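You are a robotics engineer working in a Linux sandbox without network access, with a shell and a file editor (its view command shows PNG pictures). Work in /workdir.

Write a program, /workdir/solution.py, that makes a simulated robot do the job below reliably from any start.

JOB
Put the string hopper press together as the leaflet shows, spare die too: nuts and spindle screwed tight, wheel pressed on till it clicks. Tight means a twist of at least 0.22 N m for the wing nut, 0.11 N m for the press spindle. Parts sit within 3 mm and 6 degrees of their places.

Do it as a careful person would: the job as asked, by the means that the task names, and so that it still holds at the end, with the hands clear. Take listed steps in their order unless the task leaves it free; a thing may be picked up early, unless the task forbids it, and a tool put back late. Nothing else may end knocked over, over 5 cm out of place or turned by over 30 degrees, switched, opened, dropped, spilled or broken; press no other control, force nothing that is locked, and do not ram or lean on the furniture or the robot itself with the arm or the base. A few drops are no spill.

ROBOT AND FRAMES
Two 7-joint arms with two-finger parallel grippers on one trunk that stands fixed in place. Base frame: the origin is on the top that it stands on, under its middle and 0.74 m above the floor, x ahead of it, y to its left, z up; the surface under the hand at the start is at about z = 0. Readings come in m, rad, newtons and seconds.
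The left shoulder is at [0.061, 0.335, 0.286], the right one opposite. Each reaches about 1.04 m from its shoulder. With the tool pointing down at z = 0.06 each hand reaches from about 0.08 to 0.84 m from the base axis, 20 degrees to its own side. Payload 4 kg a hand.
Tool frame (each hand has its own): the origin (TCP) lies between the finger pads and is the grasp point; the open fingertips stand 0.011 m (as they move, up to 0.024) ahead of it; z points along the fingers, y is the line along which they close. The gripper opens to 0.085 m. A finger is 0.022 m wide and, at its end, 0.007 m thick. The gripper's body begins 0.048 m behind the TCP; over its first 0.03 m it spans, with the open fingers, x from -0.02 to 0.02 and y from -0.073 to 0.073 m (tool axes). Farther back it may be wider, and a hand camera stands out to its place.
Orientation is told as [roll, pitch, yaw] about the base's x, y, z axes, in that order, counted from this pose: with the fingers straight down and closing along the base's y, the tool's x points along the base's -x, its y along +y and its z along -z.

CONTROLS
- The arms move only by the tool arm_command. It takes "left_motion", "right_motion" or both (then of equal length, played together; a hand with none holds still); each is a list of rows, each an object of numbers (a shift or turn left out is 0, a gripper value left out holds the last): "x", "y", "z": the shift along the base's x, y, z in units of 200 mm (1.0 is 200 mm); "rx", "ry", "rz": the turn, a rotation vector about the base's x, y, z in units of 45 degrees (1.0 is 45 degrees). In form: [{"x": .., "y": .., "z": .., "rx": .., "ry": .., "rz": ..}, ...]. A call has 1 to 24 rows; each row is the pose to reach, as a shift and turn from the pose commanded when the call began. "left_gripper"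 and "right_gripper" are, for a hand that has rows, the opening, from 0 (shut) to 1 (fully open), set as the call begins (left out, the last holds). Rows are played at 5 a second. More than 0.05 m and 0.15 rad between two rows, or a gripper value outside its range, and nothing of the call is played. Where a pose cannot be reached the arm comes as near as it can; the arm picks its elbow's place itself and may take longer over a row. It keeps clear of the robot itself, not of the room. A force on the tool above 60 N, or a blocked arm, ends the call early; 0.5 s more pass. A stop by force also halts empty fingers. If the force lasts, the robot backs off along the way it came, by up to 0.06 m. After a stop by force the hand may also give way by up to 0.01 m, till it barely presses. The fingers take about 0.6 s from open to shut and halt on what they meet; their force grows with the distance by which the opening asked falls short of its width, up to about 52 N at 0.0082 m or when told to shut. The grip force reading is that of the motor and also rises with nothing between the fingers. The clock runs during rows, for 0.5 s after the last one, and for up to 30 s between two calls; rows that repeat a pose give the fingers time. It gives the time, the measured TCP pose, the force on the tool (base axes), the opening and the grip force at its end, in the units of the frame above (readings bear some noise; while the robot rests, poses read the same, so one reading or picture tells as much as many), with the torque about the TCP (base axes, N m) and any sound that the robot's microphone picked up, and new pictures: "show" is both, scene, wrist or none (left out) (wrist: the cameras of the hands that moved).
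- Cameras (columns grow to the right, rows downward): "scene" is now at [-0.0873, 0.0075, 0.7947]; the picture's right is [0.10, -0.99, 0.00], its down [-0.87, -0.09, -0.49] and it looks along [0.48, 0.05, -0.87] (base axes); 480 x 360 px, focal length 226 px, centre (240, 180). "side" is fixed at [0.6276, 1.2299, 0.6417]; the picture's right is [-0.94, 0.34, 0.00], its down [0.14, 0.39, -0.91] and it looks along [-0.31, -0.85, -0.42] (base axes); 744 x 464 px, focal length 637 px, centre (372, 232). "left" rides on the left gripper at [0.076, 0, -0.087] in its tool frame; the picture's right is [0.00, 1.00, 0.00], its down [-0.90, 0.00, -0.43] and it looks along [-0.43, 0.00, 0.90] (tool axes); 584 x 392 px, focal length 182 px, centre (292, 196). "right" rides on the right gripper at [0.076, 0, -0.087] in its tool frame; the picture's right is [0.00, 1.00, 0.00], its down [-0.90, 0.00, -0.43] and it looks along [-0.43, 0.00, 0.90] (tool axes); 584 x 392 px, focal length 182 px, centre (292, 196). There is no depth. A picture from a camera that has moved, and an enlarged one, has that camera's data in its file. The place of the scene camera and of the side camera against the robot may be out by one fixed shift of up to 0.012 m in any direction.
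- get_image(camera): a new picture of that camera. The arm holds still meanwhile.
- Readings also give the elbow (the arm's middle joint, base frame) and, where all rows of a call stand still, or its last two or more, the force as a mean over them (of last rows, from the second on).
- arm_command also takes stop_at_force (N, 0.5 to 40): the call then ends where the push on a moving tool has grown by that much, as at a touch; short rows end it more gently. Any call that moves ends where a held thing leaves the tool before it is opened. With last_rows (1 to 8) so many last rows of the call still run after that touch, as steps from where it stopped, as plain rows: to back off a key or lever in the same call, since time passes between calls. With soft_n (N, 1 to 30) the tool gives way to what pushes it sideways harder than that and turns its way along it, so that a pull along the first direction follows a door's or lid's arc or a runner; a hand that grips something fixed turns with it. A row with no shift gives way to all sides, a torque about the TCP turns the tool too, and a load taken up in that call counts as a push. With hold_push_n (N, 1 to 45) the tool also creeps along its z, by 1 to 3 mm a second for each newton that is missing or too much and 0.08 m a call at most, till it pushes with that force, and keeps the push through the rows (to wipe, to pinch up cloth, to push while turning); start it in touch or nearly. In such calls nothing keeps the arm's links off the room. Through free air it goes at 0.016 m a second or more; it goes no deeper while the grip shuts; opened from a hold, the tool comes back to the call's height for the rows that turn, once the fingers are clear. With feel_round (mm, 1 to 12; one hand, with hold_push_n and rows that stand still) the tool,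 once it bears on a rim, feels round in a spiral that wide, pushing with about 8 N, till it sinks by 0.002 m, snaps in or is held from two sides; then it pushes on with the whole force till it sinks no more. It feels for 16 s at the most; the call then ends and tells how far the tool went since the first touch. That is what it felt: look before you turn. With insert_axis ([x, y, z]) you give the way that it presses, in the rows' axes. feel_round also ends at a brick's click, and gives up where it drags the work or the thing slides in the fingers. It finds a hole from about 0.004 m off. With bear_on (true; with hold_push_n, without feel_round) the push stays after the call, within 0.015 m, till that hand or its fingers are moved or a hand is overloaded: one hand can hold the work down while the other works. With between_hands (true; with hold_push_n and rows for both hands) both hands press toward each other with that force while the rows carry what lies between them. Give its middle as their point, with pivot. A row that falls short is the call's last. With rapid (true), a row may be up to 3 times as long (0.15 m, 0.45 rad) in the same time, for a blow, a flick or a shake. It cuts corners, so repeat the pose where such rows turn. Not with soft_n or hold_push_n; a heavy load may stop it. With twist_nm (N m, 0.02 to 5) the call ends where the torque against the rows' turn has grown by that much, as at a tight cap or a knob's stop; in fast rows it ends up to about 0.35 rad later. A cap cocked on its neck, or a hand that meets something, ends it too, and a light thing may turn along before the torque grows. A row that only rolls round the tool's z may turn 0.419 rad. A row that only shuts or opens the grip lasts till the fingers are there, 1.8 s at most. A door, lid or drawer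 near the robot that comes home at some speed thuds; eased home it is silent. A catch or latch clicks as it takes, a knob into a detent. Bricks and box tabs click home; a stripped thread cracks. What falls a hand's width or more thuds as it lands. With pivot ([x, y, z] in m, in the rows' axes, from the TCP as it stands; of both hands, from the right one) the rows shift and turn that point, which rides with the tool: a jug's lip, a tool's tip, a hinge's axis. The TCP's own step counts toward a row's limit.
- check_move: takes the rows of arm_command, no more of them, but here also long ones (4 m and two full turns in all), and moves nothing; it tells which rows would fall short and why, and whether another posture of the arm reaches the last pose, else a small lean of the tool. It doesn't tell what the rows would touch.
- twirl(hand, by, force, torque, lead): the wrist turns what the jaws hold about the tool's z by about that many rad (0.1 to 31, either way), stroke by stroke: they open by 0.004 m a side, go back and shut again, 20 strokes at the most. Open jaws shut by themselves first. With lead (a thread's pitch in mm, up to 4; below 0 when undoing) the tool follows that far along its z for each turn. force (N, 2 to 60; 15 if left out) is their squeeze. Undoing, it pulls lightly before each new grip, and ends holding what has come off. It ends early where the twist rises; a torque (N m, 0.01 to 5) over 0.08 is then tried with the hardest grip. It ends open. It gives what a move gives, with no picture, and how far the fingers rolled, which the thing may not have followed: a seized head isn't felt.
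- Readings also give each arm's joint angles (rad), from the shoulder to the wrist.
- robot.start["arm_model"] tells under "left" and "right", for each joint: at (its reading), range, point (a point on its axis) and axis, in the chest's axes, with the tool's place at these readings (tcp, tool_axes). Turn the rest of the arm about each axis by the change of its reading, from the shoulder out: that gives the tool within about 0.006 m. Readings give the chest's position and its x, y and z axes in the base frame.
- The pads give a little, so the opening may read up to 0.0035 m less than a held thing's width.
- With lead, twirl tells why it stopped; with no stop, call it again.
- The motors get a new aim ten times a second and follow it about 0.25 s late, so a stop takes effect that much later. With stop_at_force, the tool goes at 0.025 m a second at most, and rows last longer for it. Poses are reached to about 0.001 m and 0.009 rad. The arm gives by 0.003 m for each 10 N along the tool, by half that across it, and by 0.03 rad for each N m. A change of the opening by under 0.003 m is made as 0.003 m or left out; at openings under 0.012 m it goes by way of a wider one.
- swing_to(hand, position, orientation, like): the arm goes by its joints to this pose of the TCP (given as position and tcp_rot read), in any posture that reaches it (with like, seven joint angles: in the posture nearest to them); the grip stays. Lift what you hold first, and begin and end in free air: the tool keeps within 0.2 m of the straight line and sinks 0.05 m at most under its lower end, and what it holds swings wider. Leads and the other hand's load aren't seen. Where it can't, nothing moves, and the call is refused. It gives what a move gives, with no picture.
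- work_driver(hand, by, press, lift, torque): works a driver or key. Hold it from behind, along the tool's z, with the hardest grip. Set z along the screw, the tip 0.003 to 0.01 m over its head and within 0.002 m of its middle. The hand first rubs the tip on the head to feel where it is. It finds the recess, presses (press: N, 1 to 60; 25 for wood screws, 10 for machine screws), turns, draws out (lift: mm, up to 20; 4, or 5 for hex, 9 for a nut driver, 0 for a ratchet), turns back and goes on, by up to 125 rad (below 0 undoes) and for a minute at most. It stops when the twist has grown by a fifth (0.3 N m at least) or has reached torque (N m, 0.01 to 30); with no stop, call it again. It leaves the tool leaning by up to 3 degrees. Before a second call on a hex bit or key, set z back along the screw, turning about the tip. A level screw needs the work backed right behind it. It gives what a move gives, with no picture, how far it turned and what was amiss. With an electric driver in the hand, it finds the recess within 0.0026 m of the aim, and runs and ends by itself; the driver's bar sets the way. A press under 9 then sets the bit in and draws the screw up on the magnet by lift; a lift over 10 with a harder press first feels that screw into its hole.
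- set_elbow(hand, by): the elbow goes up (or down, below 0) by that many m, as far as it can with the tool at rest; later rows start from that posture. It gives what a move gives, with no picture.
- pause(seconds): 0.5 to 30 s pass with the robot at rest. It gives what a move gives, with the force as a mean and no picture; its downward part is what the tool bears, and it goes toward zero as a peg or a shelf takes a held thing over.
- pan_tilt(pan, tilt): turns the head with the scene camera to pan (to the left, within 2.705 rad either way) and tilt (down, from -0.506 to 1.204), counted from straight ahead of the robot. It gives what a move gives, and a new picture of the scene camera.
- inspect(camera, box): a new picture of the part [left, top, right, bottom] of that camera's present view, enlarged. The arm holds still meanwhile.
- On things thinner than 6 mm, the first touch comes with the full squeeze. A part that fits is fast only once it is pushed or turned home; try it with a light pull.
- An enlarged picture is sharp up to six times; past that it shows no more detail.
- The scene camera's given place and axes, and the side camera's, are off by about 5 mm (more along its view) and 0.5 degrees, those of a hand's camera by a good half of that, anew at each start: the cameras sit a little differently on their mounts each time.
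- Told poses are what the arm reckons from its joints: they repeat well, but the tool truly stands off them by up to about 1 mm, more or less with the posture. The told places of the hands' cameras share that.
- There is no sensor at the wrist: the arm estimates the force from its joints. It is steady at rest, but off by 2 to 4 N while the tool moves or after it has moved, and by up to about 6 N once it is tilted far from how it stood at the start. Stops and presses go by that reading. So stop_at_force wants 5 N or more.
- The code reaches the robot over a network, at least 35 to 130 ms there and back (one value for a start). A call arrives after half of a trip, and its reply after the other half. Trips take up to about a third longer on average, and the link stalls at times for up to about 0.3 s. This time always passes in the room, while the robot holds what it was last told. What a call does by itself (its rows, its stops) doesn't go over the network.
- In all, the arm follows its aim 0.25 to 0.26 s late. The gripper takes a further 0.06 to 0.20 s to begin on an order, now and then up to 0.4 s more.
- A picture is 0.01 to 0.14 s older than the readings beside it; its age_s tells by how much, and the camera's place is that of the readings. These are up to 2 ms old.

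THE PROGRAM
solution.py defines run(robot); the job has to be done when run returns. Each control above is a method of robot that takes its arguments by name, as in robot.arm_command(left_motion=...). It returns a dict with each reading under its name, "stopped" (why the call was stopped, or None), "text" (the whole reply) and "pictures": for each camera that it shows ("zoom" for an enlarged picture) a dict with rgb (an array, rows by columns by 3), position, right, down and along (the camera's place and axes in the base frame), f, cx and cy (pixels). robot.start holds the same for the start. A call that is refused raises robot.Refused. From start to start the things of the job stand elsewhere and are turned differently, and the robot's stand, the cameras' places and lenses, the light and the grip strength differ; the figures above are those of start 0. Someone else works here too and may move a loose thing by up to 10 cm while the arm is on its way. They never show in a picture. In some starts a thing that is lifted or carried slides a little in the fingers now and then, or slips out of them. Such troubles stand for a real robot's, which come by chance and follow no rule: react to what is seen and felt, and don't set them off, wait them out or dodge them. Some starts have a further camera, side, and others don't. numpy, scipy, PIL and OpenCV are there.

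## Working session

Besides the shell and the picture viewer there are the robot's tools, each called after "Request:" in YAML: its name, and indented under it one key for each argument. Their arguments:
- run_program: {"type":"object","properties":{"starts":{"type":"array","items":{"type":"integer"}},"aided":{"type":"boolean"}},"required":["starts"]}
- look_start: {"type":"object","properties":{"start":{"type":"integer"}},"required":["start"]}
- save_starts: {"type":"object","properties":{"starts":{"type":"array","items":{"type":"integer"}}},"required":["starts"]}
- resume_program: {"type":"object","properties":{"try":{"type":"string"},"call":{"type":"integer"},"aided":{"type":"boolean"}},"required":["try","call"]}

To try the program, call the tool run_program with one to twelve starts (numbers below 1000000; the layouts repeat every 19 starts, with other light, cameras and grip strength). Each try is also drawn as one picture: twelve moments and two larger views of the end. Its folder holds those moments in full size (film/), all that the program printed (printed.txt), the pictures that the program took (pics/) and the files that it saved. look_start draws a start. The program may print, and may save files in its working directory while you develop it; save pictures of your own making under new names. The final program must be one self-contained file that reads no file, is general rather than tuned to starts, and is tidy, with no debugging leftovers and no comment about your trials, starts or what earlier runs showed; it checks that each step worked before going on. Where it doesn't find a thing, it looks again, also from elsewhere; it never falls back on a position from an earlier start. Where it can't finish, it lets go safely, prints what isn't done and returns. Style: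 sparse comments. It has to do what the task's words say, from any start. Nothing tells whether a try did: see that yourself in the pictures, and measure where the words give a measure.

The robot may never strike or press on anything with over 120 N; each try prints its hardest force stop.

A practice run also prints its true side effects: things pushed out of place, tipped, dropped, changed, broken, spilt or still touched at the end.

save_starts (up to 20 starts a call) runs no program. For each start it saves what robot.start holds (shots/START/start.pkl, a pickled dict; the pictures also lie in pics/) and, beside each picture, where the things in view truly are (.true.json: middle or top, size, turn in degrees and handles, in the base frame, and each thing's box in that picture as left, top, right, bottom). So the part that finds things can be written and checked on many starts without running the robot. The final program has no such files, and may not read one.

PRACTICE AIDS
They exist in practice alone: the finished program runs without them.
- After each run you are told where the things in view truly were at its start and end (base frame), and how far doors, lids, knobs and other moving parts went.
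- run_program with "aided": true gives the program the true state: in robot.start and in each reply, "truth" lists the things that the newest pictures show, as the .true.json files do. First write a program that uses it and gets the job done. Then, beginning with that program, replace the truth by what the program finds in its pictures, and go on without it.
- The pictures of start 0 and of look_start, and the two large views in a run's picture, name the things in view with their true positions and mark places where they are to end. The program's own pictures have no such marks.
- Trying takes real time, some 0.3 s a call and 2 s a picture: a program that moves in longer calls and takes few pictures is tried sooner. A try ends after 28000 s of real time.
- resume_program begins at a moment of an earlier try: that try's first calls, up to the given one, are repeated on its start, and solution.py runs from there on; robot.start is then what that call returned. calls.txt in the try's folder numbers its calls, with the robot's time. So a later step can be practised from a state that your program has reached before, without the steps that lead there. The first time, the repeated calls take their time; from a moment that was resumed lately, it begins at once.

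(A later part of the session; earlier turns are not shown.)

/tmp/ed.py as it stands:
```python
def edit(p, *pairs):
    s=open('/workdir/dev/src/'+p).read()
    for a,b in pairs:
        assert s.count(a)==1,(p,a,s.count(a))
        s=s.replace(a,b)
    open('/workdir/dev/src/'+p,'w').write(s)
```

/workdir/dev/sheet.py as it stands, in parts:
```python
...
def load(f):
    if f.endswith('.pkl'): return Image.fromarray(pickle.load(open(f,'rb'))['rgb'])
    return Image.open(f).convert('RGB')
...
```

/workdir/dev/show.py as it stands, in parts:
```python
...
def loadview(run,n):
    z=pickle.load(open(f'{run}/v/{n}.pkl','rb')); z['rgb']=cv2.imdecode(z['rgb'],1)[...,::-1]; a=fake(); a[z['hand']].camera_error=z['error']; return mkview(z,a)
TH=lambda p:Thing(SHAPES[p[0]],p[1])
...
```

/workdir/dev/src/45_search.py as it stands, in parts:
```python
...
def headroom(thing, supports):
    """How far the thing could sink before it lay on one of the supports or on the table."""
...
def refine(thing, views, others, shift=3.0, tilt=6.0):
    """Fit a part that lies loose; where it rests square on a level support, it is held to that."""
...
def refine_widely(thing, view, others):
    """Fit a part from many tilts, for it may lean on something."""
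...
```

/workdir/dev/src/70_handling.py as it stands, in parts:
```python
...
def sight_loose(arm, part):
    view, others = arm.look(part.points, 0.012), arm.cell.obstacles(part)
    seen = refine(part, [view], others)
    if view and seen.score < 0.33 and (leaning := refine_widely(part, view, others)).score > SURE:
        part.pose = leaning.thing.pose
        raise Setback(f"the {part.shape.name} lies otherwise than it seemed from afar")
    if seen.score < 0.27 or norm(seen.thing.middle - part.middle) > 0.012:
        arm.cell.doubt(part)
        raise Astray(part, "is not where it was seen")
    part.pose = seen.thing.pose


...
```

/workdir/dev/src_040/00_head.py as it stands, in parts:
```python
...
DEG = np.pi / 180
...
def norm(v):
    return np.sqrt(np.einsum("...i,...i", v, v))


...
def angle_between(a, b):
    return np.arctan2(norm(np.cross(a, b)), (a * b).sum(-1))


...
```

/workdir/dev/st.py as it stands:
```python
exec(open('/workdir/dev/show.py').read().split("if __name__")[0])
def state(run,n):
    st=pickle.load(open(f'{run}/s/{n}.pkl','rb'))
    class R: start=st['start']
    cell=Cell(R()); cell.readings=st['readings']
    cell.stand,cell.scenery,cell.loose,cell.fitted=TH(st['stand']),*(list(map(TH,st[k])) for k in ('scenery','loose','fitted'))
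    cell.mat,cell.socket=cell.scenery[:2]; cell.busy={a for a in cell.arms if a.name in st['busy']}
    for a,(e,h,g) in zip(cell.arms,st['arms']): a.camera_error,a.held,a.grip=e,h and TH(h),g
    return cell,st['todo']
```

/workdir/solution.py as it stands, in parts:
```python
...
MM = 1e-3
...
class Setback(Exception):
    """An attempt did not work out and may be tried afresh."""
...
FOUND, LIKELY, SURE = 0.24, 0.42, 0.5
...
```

```bash
cd /workdir; cat dev/src/60_cell.py dev/src/65_planning.py
```

```text
# ---------------------------------------------------------------- the cell

def gaze(eye, yaw, lean=15 * DEG):
    """The tool pose that has the camera at eye, looking about straight down."""
    R = turn(yaw * Z) @ turn(lean * Y) @ DOWN
    return frame(np.array(eye) - R @ CAMERA_AT, R)


class Cell:
    """The robot and what it knows of the things round it."""

    def __init__(self, robot):
        self.robot, self.readings = robot, robot.start
        self.arms = [Arm(self, hand) for hand in HANDS]
        self.busy = set(self.arms)
        self.scenery = [Thing(UNEXPLORED, np.eye(4))]
        self.mat = self.socket = self.stand = None
        self.loose, self.fitted, self.clicked = [], [], False
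        self.tried, self.misses, self.mirages = Counter(), [], []

    @property
    def holder(self):
        return next((a for a in self.arms if a.held), None)

    def call(self, control, **arguments):
        try:
            reply = getattr(self.robot, control)(**arguments)
        except self.robot.Refused as refusal:
            raise Refusal(f"{control} was refused: {refusal}") from None
        if "left_position" in reply:
            self.readings = reply
        self.clicked |= bool(re.search(r"heard:.*(snap|click)", reply["text"]))
        return reply

    def obstacles(self, but=None):
        return [t for t in (*self.scenery, self.stand, *self.fitted, *self.loose, *self.mirages) if t is not None and t is not but]

    def reach(self, arm, poses):
        """Swing the arm to the handiest of the tool poses; whether there was one."""
        poses = poses[gap_to(self.obstacles(), carry_balls(poses, hand_balls(arm.opening))) > 0.02]
        best = best_stroke(arm, poses[:, None], np.zeros(len(poses)), arm.joints)
        if best:
            self.swing(arm, best[2], best[1][0])
        return bool(best)

    def swing(self, arm, posture, pose):
        if arm.other in self.busy:
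            self.park(arm.other)
        self.busy.add(arm)
        arm.swing(posture, pose)

    def park(self, arm):
        arm.swing(arm.aside[norm(arm.aside - arm.joints).argmin()])
        self.busy.discard(arm)

    def overview(self, arm, x, y):
        """A picture from above of the strip of table across y, or None."""
        if not self.reach(arm, np.array([gaze((x, y, 0.47), yaw * DEG) for yaw in (90, -90)])):
            return None
        return arm.look(np.array([(x + dx, y + dy, 0) for dx in (-0.28, 0.28) for dy in (-0.17, 0.17)]), 0)

    def survey(self, x=0.33, y=0.0):
        left, right = self.arms
        stops = [(right, -0.43), (right, -0.25), (right, -0.07), (left, 0.47), (left, 0.29), (left, 0.11)]
        views = [self.overview(arm, x, y + across) for arm, across in stops]
        return [v for v in views if v]

    def turning_views(self, arm):
        """Pictures of the stand from above with the hand turned three ways."""
        over = self.stand.pose[:3, 3] + 0.25 * Z
        poses = np.array([frame(over, turn(a * Z) @ DOWN) for a in np.arange(24) * np.pi / 12])
        _, cost, q = arm.rate(poses[:, None], arm.joints)
        cost = np.where(np.abs(q[..., 6]) > 1.5, cost, np.inf)
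        i, j = np.unravel_index(cost.argmin(), cost.shape)
        self.swing(arm, arm.links.follow(q[i, j][None], poses[i])[0][0], poses[i])
        way = -np.sign(arm.wrist)
        views = [arm.look(self.stand.points, 0.015)]
        for rise in (0.07, -0.07):
            arm.check(arm.roll(2 * way))
            arm.check(arm.step(rise * Z))
            views.append(arm.look(self.stand.points, 0.015))
        return views

    def on_bench(self, points):
        return (np.abs(carry(inverse(self.mat.pose), points)[:, :2]) < [0.36, 0.67]).all(1)

    def before_leaflet(self, points):
        return points[carry(inverse(self.mat.pose), points)[:, 0] < 0.18]

    def take_stock(self, shift=0.0):
        """Find the mat, the stand and the parts, and calibrate the hands' cameras."""
        views = self.survey(0.33 + shift, shift)
        self.mat = find_plate(MAT, "blue", views, MAT_TOP)
        self.stand = find_plate(STAND, "red", views, 0.028, self.before_leaflet)
        for arm in self.arms[::1 if self.arms[0] in self.busy else -1]:
            self.stand = calibrate(arm, self.stand, self.turning_views(arm))
        self.mat = fit(self.mat, views, spread((3, 3, 0), (0, 0, 0.3)), [self.stand]).thing
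        self.socket = Thing(SOCKET, self.mat.pose @ frame(np.array(SOCKET_AT) * MM))
        self.scenery = [self.mat, self.socket, *(Thing(s, self.mat.pose) for s in (FIXTURES, LEAFLET, WALL))]
        self.update(views, self.on_bench)

    def free_height(self, part):
        """How far a part has to rise before it can be swung about."""
        over_stand = (np.abs(carry(inverse(self.stand.pose), part.middle)[:2]) < STAND.box[1, :2] + 0.02).all()
        return max((OVER_POSTS if over_stand else LIFT) - part.points[:, 2].min(), 0)

    def missing(self):
        have = [t.shape for t in (*self.loose, *self.fitted, *(a.held for a in self.arms if a.held))]
        return [shape for shape, count in KIT.items() for _ in range(count - have.count(shape))]

    def update(self, views, within, any_way=False):
        """Bring the loose parts in a region up to date with the views."""
        for part in [p for p in self.loose if within(p.middle[None])[0]]:
            seen = refine(part, views, self.obstacles(part))
            if seen.count > 30 and seen.score > LIKELY:
                part.pose = seen.thing.pose
            elif seen.count > 30:
                self.loose.remove(part)
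        known = [t for t in self.obstacles() if t.shape is not WALL]
        for found in find_parts(self.missing(), views, known, within, any_way):
            if found.thing.shape in self.missing():
                self.loose.append(found.thing)

    def doubt(self, part):
        """Note that a close look did not bear a part out. What keeps being seen only from afar is a mirage."""
        self.misses.append(part.middle)
        if (norm(np.array(self.misses) - part.middle) < 0.025).sum() >= 3:
            self.loose.remove(part)
            self.mirages.append(part)

    def review(self, spot, radius=0.16):
        """Look again, from two sides, at what lies round the spot."""
        ring = np.array([spot * [1, 1, 0] + radius * heading(a) for a in np.arange(8) * np.pi / 4])
        arm, views = self.arms[int(spot[1] < 0)], []
        arm.jaws(FULL_OPENING)
        for side in (-0.05, 0.05):
            eye = (np.clip(spot[0], 0.2, 0.5), spot[1] + side, 0.4)
            if self.reach(arm, np.array([gaze(eye, yaw * DEG) for yaw in range(0, 360, 30)])):
                views.append(arm.look(ring))
        if views:
            self.update(views, lambda p: self.on_bench(p) & (norm((p - spot)[:, :2]) < radius), any_way=True)

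    def search(self, shape, attempt):
        """Survey the whole bench again for a shape, from other places than before."""
        for arm in self.arms:
            arm.jaws(FULL_OPENING)
        shift = 0.06 * heading(2.4 * attempt)
        self.update(self.survey(0.3 + shift[0], self.mat.pose[1, 3] + shift[1]), self.on_bench, any_way=True)
        if not any(part.shape is shape for part in self.loose):
            self.misses, self.mirages = [], []

    def refind_stand(self):
        """Look for the stand from high above, with a hand that is free."""
        arm, middle = next(a for a in self.arms if not a.held), self.stand.middle
        poses = [np.array([gaze((np.clip(middle[0], 0.25, 0.4), middle[1] + side, 0.5), yaw * DEG) for yaw in (90, -90)]) for side in (-0.08, 0.08)]
        ring = np.array([middle * [1, 1, 0] + 0.26 * heading(a) for a in np.arange(8) * np.pi / 4])
        views = [arm.look(ring, 0) for T in poses if self.reach(arm, T)]
        fits = [fit(self.stand, views, spread((4, 4, 1), (0, 0, 2)), self.obstacles(self.stand), reach=0.012)]
        if fits[0].score < SURE:
            fits.append(fit(find_plate(STAND, "red", views, 0.028, self.before_leaflet), views, spread((1, 1, 0.5), (0, 0, 0.3))))
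        self.move_stand(max(fits, key=lambda f: f.score).thing.pose)

    def move_stand(self, pose):
        change = pose @ inverse(self.stand.pose)
        for thing in (self.stand, *self.fitted):
            thing.pose = change @ thing.pose


# ---------------------------------------------------------------- planning

APART = 0.15
HANDS_DISAGREE = 3 * MM


@dataclass
class Plan:
    """How to take a part, and where it goes next; with no goal it is just to be put down elsewhere."""
    cost: float
    part: Thing
    goal: Place
    arm: Arm
    grip: Grip
    opening: float
    pick: np.ndarray
    posture: np.ndarray


@dataclass
class Meeting:
    """The grip with which the other hand takes a part over; tool poses and first postures of giver and taker."""
    grip: Grip
    poses: np.ndarray
    postures: list


def free_spots(cell, part, others, count):
    """Up to count spots on each half of the mat where the part could be set down, the best first."""
    grid = np.array([(x, y, 0) for x in np.arange(-0.13, 0.131, 0.02) for y in np.arange(-0.4, 0.401, 0.02)])
    grid = grid[(np.abs(grid[:, :2]) < MAT.box[1, :2] - part.shape.radius).all(1)]
    spots = carry(cell.mat.pose, grid)
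    room = np.min([t.distance(spots + 0.012 * Z) for t in others if t is not cell.mat], 0) - part.shape.radius
    elbow_room = gap_to(others, np.c_[spots + 0.17 * Z, 0 * room][:, None], 0.17)
    merit = np.minimum(room, 0.07) + 0.5 * elbow_room - 0.06 * norm(spots - part.middle)
    merit[(room < 0.012) | (norm(spots - part.middle) < 0.03)] = -np.inf
    chosen = []
    while np.isfinite(merit.max()):
        chosen.append(best := grid[merit.argmax()])
        merit[norm(grid - best) < 0.08] = -np.inf
        if sum((spot[1] > 0) == (best[1] > 0) for spot in chosen) == count:
            merit[(grid[:, 1] > 0) == (best[1] > 0)] = -np.inf
    return [frame(spot) for spot in chosen]


def beside_holder(shape, holder, width, grip):
    """Tool poses in a part's frame, the best first, for a grip on it while another hand holds it from holder."""
    def stroke(width, spare):
        return np.r_[wary_hand(width), wary_hand(width + spare)]

    T = shape.alike() @ grip.pose
    T = T[T[:, :3, 2] @ holder[:3, 2] < 0.1]
    held, coming = carry_balls(holder, stroke(width, 0.011)), stroke(grip.width, 0.014)
    gaps = np.array([(cdist(carry(t, coming[:, :3]), held[:, :3]) - coming[:, 3:] - held[:, 3]).min() for t in T])
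    return T[np.argsort(-gaps)[:(gaps > 3 * MM).sum()]]


class Errand:
    """The search for moves that take a part to its place: directly, by way of rests on the mat, or by a change of hands."""

    def __init__(self, cell, part, place):
        self.cell, self.part, self.shape, self.place, self.others = cell, part, part.shape, place, cell.obstacles(part)
        self.takes, self.puts, self.move, self.passing = map(cache, (self.takes, self.puts, self.move, self.passing))

    def takes(self, thing):
        """Rough cost, arm, grip, opening, strokes and their costs for each way to take the thing, the best first."""
        ways = []
        for grip in GRIPS[self.shape] + SPARE_GRIPS.get(self.shape, []):
            for spare in (0.018, 0.009):
                opening = min(grip.width + spare, FULL_OPENING)
                strokes, costs = pick_strokes(thing, grip, opening, self.others)
                if len(strokes):
                    for arm in self.cell.arms:
                        total = costs + grip.cost + 0.3 * (spare < 0.01) + 1.5 * self.cell.tried[arm, grip]
                        ways.append(((total + arm.rate(strokes, arm.joints)[0]).min(), arm, grip, opening, strokes, total))
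                    break
        return sorted((w for w in ways if np.isfinite(w[0])), key=lambda w: w[0])

    def puts(self, grip, goal):
        """Rough cost for each arm, strokes and their costs to set the part down at the goal with that grip."""
        strokes, costs = place_strokes(self.shape, grip.shut, grip.width, goal, self.others)
        return {a: (costs + a.rate(strokes)[0]).min() if len(costs) else np.inf for a in self.cell.arms}, strokes, costs

    def move(self, thing, goal):
        """The best plan to take the thing and set it at the goal with one grip, or None."""
        options = [(cost + self.puts(grip, goal)[0][arm], arm, grip, *way) for cost, arm, grip, *way in self.takes(thing)]
        plans = []
        for cost, arm, grip, opening, strokes, costs in sorted(options, key=lambda o: o[0])[:30]:
            pick = np.isfinite(cost) and len(plans) < 5 and best_stroke(arm, strokes, costs, arm.joints)
            put = pick and best_stroke(arm, *self.puts(grip, goal)[1:], pick[2])
            if put:
                plans.append(Plan(pick[0] + put[0], thing, goal, arm, grip, opening, pick[1][1], pick[2]))
        return min(plans, key=lambda p: p.cost, default=None)

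    def passing(self, thing):
        """A plan to take the thing so that the other hand can take it over and set it in place, or None."""
        for _, arm, grip, opening, strokes, costs in self.takes(thing)[:16]:
            pick = best_stroke(arm, strokes, costs, arm.joints)
            if pick and self.meeting(arm, grip.shut, grip.width, pick[2]):
                return Plan(pick[0], thing, self.place, arm, grip, opening, pick[1][1], pick[2])
        return None

    def meeting(self, giver, holder, width, start):
        """How the other hand can take over a part that is held from holder, in its frame, or None."""
        taker, chances = giver.other, 4
        costs = {g: g.cost + self.puts(g, self.place)[0][taker] for g in GRIPS[self.shape]}
        for grip in sorted((g for g in costs if np.isfinite(costs[g])), key=costs.get):
            poses = beside_holder(self.shape, holder, width, grip)
            if chances and len(poses) and best_stroke(taker, *self.puts(grip, self.place)[1:], None):
                chances -= 1
                if found := self.rendezvous(giver, np.array([holder, poses[0]]), start):
                    return Meeting(grip, *found)
        return None

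    def rendezvous(self, giver, poses, start):
        """Where in free air two hands at these poses in the part's frame can meet: tool poses and postures, or None."""
        arms, rng = (giver, giver.other), np.random.default_rng(0)
        T = np.array([frame(p, R) for p, R in zip(rng.uniform((0.22, -0.3, 0.12), (0.5, 0.3, 0.42), (2500, 3)),
                                                  Rotation.random(2500, rng).as_matrix())])[:, None] @ poses
        T = T[(T[:, :, 2, 2] < 0.3).all(1)]
        strokes = np.stack([np.stack([T[:, 0], backed(T[:, 0], APART)], 1), np.stack([backed(T[:, 1], APART), T[:, 1]], 1)], 1)
        strokes = strokes[gap_to(self.others, carry_balls(strokes, COARSE_HAND)).min((1, 2)) > 0.03]
        at = strokes[:, 0, 0, :3, 3]
        costs = 4 * at[:, 2] + 15 * np.maximum(0.2 - norm((at - self.cell.stand.middle)[:, :2]), 0)
        costs += giver.rate(strokes[:, 0], start)[0] + giver.other.rate(strokes[:, 1])[0]
        for i in np.argsort(costs)[:min(12, np.isfinite(costs).sum())]:
            postures = [giver.posture(strokes[i, 0], start), giver.other.posture(strokes[i, 1])]
            if all(q is not None for q in postures):
                met = strokes[i, (0, 1), (0, 1)]
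                a, b = (arm.body(arm.links.follow(q[None], pose)[0])[1][0] for arm, q, pose in zip(arms, postures, met))
                if min(ball_gap(a[:16], b), ball_gap(b[:16], a)) > 0.06:
                    return met, postures
        return None

    @cached_property
    def rests(self):
        """Where the part may wait for a new grip, each with the part as it would lie there; upright if it can be."""
        mat, spots = self.cell.mat, free_spots(self.cell, self.part, self.others, 3)
        goals = [Place(self.cell.socket, frame(0.5 * MM * Z), 0.021, 0.004)] if self.shape is SPINDLE else [Place(mat, s) for s in spots]
        if self.shape in ROLLERS:
            lying = turn(90 * DEG * (X if self.shape is NUT else Y))
            goals += [Place(mat, s @ spin(a), attitude=lying, arc=35 * DEG) for s in spots for a in np.arange(8) * np.pi / 4]
        elif self.part.axis[2] < -0.7:
            goals += [Place(mat, s, attitude=DOWN) for s in spots]
        return [(goal, Thing(self.shape, goal.seats(self.shape, 1)[0])) for goal in goals]

    def snatch(self):
        """A plan to pick the part up anyhow, or None."""
        plans, rng = [], self.cell.arms[0].rng
        for grip in sorted(rough_grips(self.part), key=lambda g: g.cost + 0.4 * rng.random()):
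            opening = min(grip.width + 0.01, FULL_OPENING)
            strokes, costs = pick_strokes(self.part, grip, opening, self.others)
            plans += [Plan(pick[0] + grip.cost, self.part, None, arm, grip, opening, pick[1][1], pick[2])
                      for arm in self.cell.arms if (pick := best_stroke(arm, strokes, costs, arm.joints))]
            if len(plans) > 15:
                break
        return min(plans, key=lambda p: p.cost, default=None)

    def plan(self, thing, rests, passing):
        """The first move of a way to the place with so many rests and, if passing, a change of hands; or None."""
        if not rests:
            return self.passing(thing) if passing else self.move(thing, self.place)
        for goal, resting in self.rests if self.takes(thing) else ():
            if self.move(thing, goal) and self.plan(resting, rests - 1, passing):
                return self.move(thing, goal)
        return None


def choose_plan(cell, shape, place):
    errands = [Errand(cell, part, place) for part in cell.loose if part.shape is shape]
    if not errands:
        raise Missing(shape)
    recipes = [(0, False), (1, False), (0, True), (2, False), (1, True)]
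    recipes.insert(0 if sum(cell.tried.values()) % 5 == 4 else len(recipes), None)
    for recipe in recipes:
        if plans := [p for e in errands if (p := e.plan(e.part, *recipe) if recipe else e.snatch())]:
            return min(plans, key=lambda p: p.cost)
    raise Astray(errands[0].part, "cannot be taken where it lies")
```

```bash
cd /workdir; grep -l "lies otherwise" runs/04*/log.txt 2>/dev/null; ls runs/042_start81* | head -20; cat dev/trace.py | head -120
```

```text
runs/042_start79/log.txt
runs/042_start81/log.txt
calls.txt
f
film
film.png
log.txt
pics
printed.txt
s
solution.py
v


# ---- dev harness
import pickle, time, traceback, base64, zlib, os, inspect as _inspect
np.set_printoptions(precision=1, suppress=True, linewidth=200)
_LOG = open("log.txt", "w")
_N = dict(calls=0, pics=0, cell=None, depth=0)
def log(*a):
    c = _N["cell"]
    print(f"[{_N['calls']} t={c.readings['time_s'] if c else 0:.0f}]", *a, file=_LOG, flush=True)
_call = Cell.call
def _traced_call(self, control, **k):
    _N["cell"] = self
    try:
        r = _call(self, control, **k)
    except Exception as e:
        _N["calls"] += 1; log("REFUSED", control, e); raise
    _N["calls"] += 1
    if control not in ("inspect",):
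        h = k.get("hand") or ("left" if "left_motion" in k else "right")
        rows = k.get(h + "_motion")
        last = np.array([rows[-1].get(n, 0) for n in ("x", "y", "z", "rx", "ry", "rz")]) * [200, 200, 200, 45, 45, 45] if rows else ""
        opts = {a: (round(b, 3) if isinstance(b, float) else b) for a, b in k.items() if not a.endswith("motion") and a not in ("hand", "position", "like", "orientation")}
        txt = [l for l in r["text"].split("\n") if not any(l.startswith(p) for p in ("left_", "right_", "time_s", "chest", "head"))]
        log("   ", control[:5], h[0], last, opts or "", "->", np.array(r[h + "_position"]) * 1e3, "F", np.array(r[h + "_force"]), "T", np.array(r[h + "_ft_torque"]) * 100,
            "o", round(r[h + "_opening"] * 1e3, 1), "ff", r[h + "_finger_force"], "j7", r[h + "_joint angles"][6], "STOP " + r["stopped"][:140] if r["stopped"] else "", " | ".join(l for l in txt if not l.startswith("stopped"))[:400] if (r["stopped"] or control == "twirl" or "feel_round" in k or "hear" in r["text"] or "sound" in r["text"].lower()) else "")
    return r
Cell.call = _traced_call
def dumpview(v):
    return dict(rgb=v.rgb, f=v.f, cx=v.centre[0] + .5, cy=v.centre[1] + .5, position=v.told[:3, 3], right=v.told[:3, 0], down=v.told[:3, 1],
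                along=v.told[:3, 2], hand=v.arm.name, tool=v.tool_, opening=v.opening_, q=v.q_, error=v.arm.camera_error)
_vinit = View.__init__
def _vi(self, picture, arm):
    _vinit(self, picture, arm); self.tool_, self.opening_, self.q_ = arm.tool, arm.opening, [a.joints for a in arm.cell.arms]
    self.n_ = _N["calls"]
    z = dumpview(self); z["rgb"] = cv2.imencode(".jpg", self.rgb[..., ::-1], [1, 96])[1]
    os.makedirs("v", exist_ok=True); pickle.dump(z, open(f"v/{self.n_}.pkl", "wb"))
View.__init__ = _vi
def _plain(t): return (t.shape.name, t.pose)
def _fitlog(f):
    def g(thing, views, *a, **k):
        _N["depth"] += 1
        try: r = f(thing, views, *a, **k)
        finally: _N["depth"] -= 1
        views = [v for v in views if v]
        if _N["depth"] == 0 and views:
            who = _inspect.stack()[1].function
            axes = views[0].tool_[:3, :3] if who == "sight_held" else np.eye(3)
            log(who, thing.shape.name, [v.n_ for v in views], f"score {r.score:.2f} n {r.count}", "d", (r.thing.middle - thing.middle) @ axes * 1e3, "r", rotvec(r.thing.pose[:3, :3] @ thing.pose[:3, :3].T) @ axes / DEG, "at", r.thing.middle * 1e3, "tilt %.1f" % (angle_between(r.thing.axis, Z) / DEG))
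            c = _N["cell"]
            os.makedirs("f", exist_ok=True)
            pickle.dump(dict(views=[v.n_ for v in views], before=_plain(thing), after=_plain(r.thing), others=[_plain(t) for t in c.obstacles(thing) + [a.held for a in c.arms if a.held and a.held is not thing]]), open(f"f/{_N['calls']}_{thing.shape.name.split()[-1]}.pkl", "wb"))
        return r
    return g
def _quiet(f):
    def g(*a, **k):
        _N["depth"] += 1; t0 = time.process_time()
        try: r = f(*a, **k)
        finally: _N["depth"] -= 1
        if f.__name__ == "find_parts": log("find_parts", [s.name for s in a[0]] if len(a[0]) < 6 else len(a[0]), [v.n_ for v in a[1]], "cpu %.0f" % (time.process_time() - t0), *(f"\n  found      {x.thing.shape.name} {x.score:.2f} {x.thing.middle * 1e3} tilt {angle_between(x.thing.axis, Z) / DEG:.0f}" for x in r))
        if f.__name__ == "choose_plan": log("plan", a[1].name, "cpu %.1f" % (time.process_time() - t0), "from", r.part.middle * 1e3, "to", *((r.goal.host.shape.name, r.goal.pose[:3, 3] * 1e3) if r.goal else ["SNATCH"]), r.arm.name, "%.2f" % r.cost, "w %.0f" % (r.grip.width * 1e3), "z", r.grip.pose[:3, 2].round(2).tolist(), "at", r.grip.pose[:3, 3] * 1e3)
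        return r
    return g
fit, refine = _fitlog(fit), _fitlog(refine)
find_parts, find_plate, calibrate, choose_plan, refine_widely = map(_quiet, (find_parts, find_plate, calibrate, choose_plan, refine_widely))
_ho, _sd = hand_over, set_down
def hand_over(g, m): log("HANDOVER from", g.name, "w %.0f" % (m.grip.width * 1e3), "at", m.poses[0, :3, 3] * 1e3, "z", m.poses[:, :3, 2].round(2).tolist()); return _ho(g, m)
def set_down(a): log("SETDOWN", a.name); return _sd(a)
SHAPES = {s.name: s for s in globals().values() if isinstance(s, Shape)}
def save_state(cell, todo):
    st = dict(todo=todo, start=_N["start"], calls=_N["calls"], stand=_plain(cell.stand), scenery=list(map(_plain, cell.scenery)), loose=list(map(_plain, cell.loose)),
              fitted=list(map(_plain, cell.fitted)), busy=[a.name for a in cell.busy], arms=[(a.camera_error, a.held and _plain(a.held), a.grip) for a in cell.arms], rested=[a.rested for a in cell.arms], readings={k: v for k, v in cell.readings.items() if k not in ("pictures", "truth")})
    os.makedirs("s", exist_ok=True); pickle.dump(st, open(f"s/{_N['calls']}.pkl", "wb"))
def load_state(robot, st):
    now = robot.start
    class R:
        start = st["start"]
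        def __getattr__(s, n): return getattr(robot, n)
    cell = Cell(R()); cell.readings = now if "left_position" in now else st["readings"]
    T = lambda p: Thing(SHAPES[p[0]], p[1])
    cell.stand, cell.scenery, cell.loose, cell.fitted = T(st["stand"]), *(list(map(T, st[k])) for k in ("scenery", "loose", "fitted"))
    cell.mat, cell.socket = cell.scenery[:2]
    cell.busy = {a for a in cell.arms if a.name in st["busy"]}
    for a, (e, h, g) in zip(cell.arms, st["arms"]): a.camera_error, a.held, a.grip = e, h and T(h), g
    for a, r in zip(cell.arms, st.get("rested", ())): a.rested = r
    _N.update(calls=st["calls"], start=st["start"], cell=cell)
    return cell
_do_step = do_step
def do_step(cell, i):
    log("==== STEP", i, STEPS[i].shape.name); save_state(cell, i)
    return _do_step(cell, i)
_recover = recover
def recover(cell, i, *a):
    save_state(cell, i); return _recover(cell, i, *a)
_su = sight_upright
def sight_upright(arm, part, tilt):
    _N["depth"] += 1
    try: r = _su(arm, part, tilt)
    finally: _N["depth"] -= 1
    log("upright", part.shape.name, f"score {r.score:.2f} n {r.count}", "d", (r.thing.middle - part.middle) * 1e3, "foot %.1f" % ((r.thing.pose[2, 3] - arm.cell.stand.pose[2, 3]) * 1e3), "yaw %.0f" % (np.arctan2(r.thing.pose[1, 0], r.thing.pose[0, 0]) / DEG % 180), "tilt %.1f" % (angle_between(r.thing.axis, Z) / DEG))
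    os.makedirs("f", exist_ok=True)
    pickle.dump(dict(views=[_N["calls"]], before=_plain(part), after=_plain(r.thing), others=[_plain(t) for t in arm.cell.obstacles(part)]), open(f"f/{_N['calls']}_{part.shape.name.split()[-1]}.pkl", "wb"))
    return r
_ns = nut_stroke
def nut_stroke(*a):
    r = _ns(*a); log("TWIST %.2f" % r); return r
_sinit = Setback.__init__
def _si(self, *a):
    log("!!!! SETBACK", *a); _sinit(self, *a)
Setback.__init__ = _si
RESUME = None
EXPERIMENT = None
_run = run
def run(robot):
    try:
        if RESUME:
            st = pickle.loads(zlib.decompress(base64.b64decode(RESUME)))
            cell = load_state(robot, st)
            return EXPERIMENT(cell) if EXPERIMENT else (assemble(cell, list(range(st["todo"], len(STEPS)))), stand_clear(cell))
        s = robot.start
```

```bash
cd /workdir; grep -n -B3 "lies otherwise" runs/042_start79/log.txt runs/042_start81/log.txt | cut -c1-260; cat dev/show.py | head -60
```

```text
runs/042_start79/log.txt-621-[552 t=1005]     swing r   -> [333.2 -69.9 284.9] F [ 0.4 -0.3  0.2] T [ 0. 16.  1.] o 49.6 ff 0.1 j7 0.204  
runs/042_start79/log.txt-622-[553 t=1007]     swing r   -> [ 233.4 -226.1   82.9] F [-0.4 -0.2  1.5] T [12.  2.  6.] o 49.6 ff 0.0 j7 0.393  
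runs/042_start79/log.txt-623-[554 t=1007] sight_loose press spindle [554] score 0.14 n 332 d [ 4.  -3.  -0.7] r [0.  0.  8.9] at [ 176.3 -229.5   24.2] tilt 90.0
runs/042_start79/log.txt:624:[554 t=1007] !!!! SETBACK the press spindle lies otherwise than it seemed from afar
--
runs/042_start81/log.txt-178-[159 t=280]     swing r   -> [300.5 109.5 223.2] F [-0.1  0.  -2.2] T [  0. -14.  14.] o 77.2 ff 0.1 j7 -2.522  
runs/042_start81/log.txt-179-[160 t=282]     swing r   -> [172.4 382.7  97.2] F [-0.4  0.5 -1.5] T [-20. -19.   4.] o 77.2 ff 0.0 j7 -1.855  
runs/042_start81/log.txt-180-[161 t=282] sight_loose noodle die [161] score 0.03 n 864 d [ 4.9 -1.6 -0.5] r [ 0. -0. -0.] at [160.5 390.8  18.8] tilt 0.0
runs/042_start81/log.txt:181:[161 t=282] !!!! SETBACK the noodle die lies otherwise than it seemed from afar
# usage: show.py run cols item...   item = fit name (e.g. 45_die[:k]) or view number
exec(open('/workdir/dev/off.py').read())
SHAPES={s.name:s for s in list(globals().values()) if isinstance(s,Shape)}
def loadview(run,n):
    z=pickle.load(open(f'{run}/v/{n}.pkl','rb')); z['rgb']=cv2.imdecode(z['rgb'],1)[...,::-1]; a=fake(); a[z['hand']].camera_error=z['error']; return mkview(z,a)
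TH=lambda p:Thing(SHAPES[p[0]],p[1])
if __name__=='__main__':
    run,cols=sys.argv[1],int(sys.argv[2]); ims=[]
    for it in sys.argv[3:]:
        if it.isdigit(): ims.append(loadview(run,it).rgb); continue
        it,_,k=it.partition(':'); d=pickle.load(open(f'{run}/f/{it}.pkl','rb'))
        for n in (d['views'] if not k else [d['views'][int(k)]]):
            v=loadview(run,n); o=list(map(TH,d['others']))
            v2=draw(v,[TH(d['after'])],o); ims.append(v2)
    sheet(ims,cols,'/workdir/pics/a.png')
```

```bash
mkdir -p /tmp/scratch; cd /tmp/scratch; cat > rw.py <<'E'
exec(open('/workdir/dev/st.py').read())
for run,n,name in (('/workdir/runs/042_start79',554,'spindle'),('/workdir/runs/042_start81',161,'die')):
    d=pickle.load(open(f'{run}/f/{n}_{name}.pkl','rb'))
    v=loadview(run,n); o=list(map(TH,d['others'])); p=TH(d['before'])
    r=refine_widely(p,v,o)
    print(name, round(r.score,2), r.count, 'moved',norm(r.thing.middle-p.middle)*1e3,'headroom',headroom(r.thing,o)*1e3,'tilt',angle_between(r.thing.axis,Z)/DEG, 'before count', refine(p,[v],o).count)
E
python3 rw.py
```

```text
spindle 0.52 338 moved 11.107977477988443 headroom -0.22143234569232428 tilt 90.0 before count 319
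die 0.52 607 moved 30.051442110600266 headroom 5.119923394170632 tilt 52.19611903366315 before count 864
```

```bash
cd /workdir; cat /tmp/ed.py; python3 - <<'E'
exec(open('/tmp/ed.py').read())
edit('70_handling.py',('''    if view and seen.score < 0.33 and (leaning := refine_widely(part, view, others)).score > SURE:
        part.pose = leaning.thing.pose
        raise Setback(f"the {part.shape.name} lies otherwise than it seemed from afar")
''','''    if view and seen.score < 0.33:
        leaning = refine_widely(part, view, others)
        if leaning.score > SURE and headroom(leaning.thing, others) < 4 * MM:
            part.pose = leaning.thing.pose
            raise Setback(f"the {part.shape.name} lies otherwise than it seemed from afar")
'''))
E
dev/build.sh dev/trace.py; sed -n 8,24p dev/src/70_handling.py; grep -n "^RESUME\|^EXPERIMENT" solution.py
```

```text
def edit(p, *pairs):
    s=open('/workdir/dev/src/'+p).read()
    for a,b in pairs:
        assert s.count(a)==1,(p,a,s.count(a))
        s=s.replace(a,b)
    open('/workdir/dev/src/'+p,'w').write(s)


def sight_loose(arm, part):
    view, others = arm.look(part.points, 0.012), arm.cell.obstacles(part)
    seen = refine(part, [view], others)
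    if view and seen.score < 0.33:
        leaning = refine_widely(part, view, others)
        if leaning.score > SURE and headroom(leaning.thing, others) < 4 * MM:
            part.pose = leaning.thing.pose
            raise Setback(f"the {part.shape.name} lies otherwise than it seemed from afar")
    if seen.score < 0.27 or norm(seen.thing.middle - part.middle) > 0.012:
        arm.cell.doubt(part)
        raise Astray(part, "is not where it was seen")
    part.pose = seen.thing.pose


def sight_held(arm, below=0.0):
2396:RESUME = None
2397:EXPERIMENT = None
```

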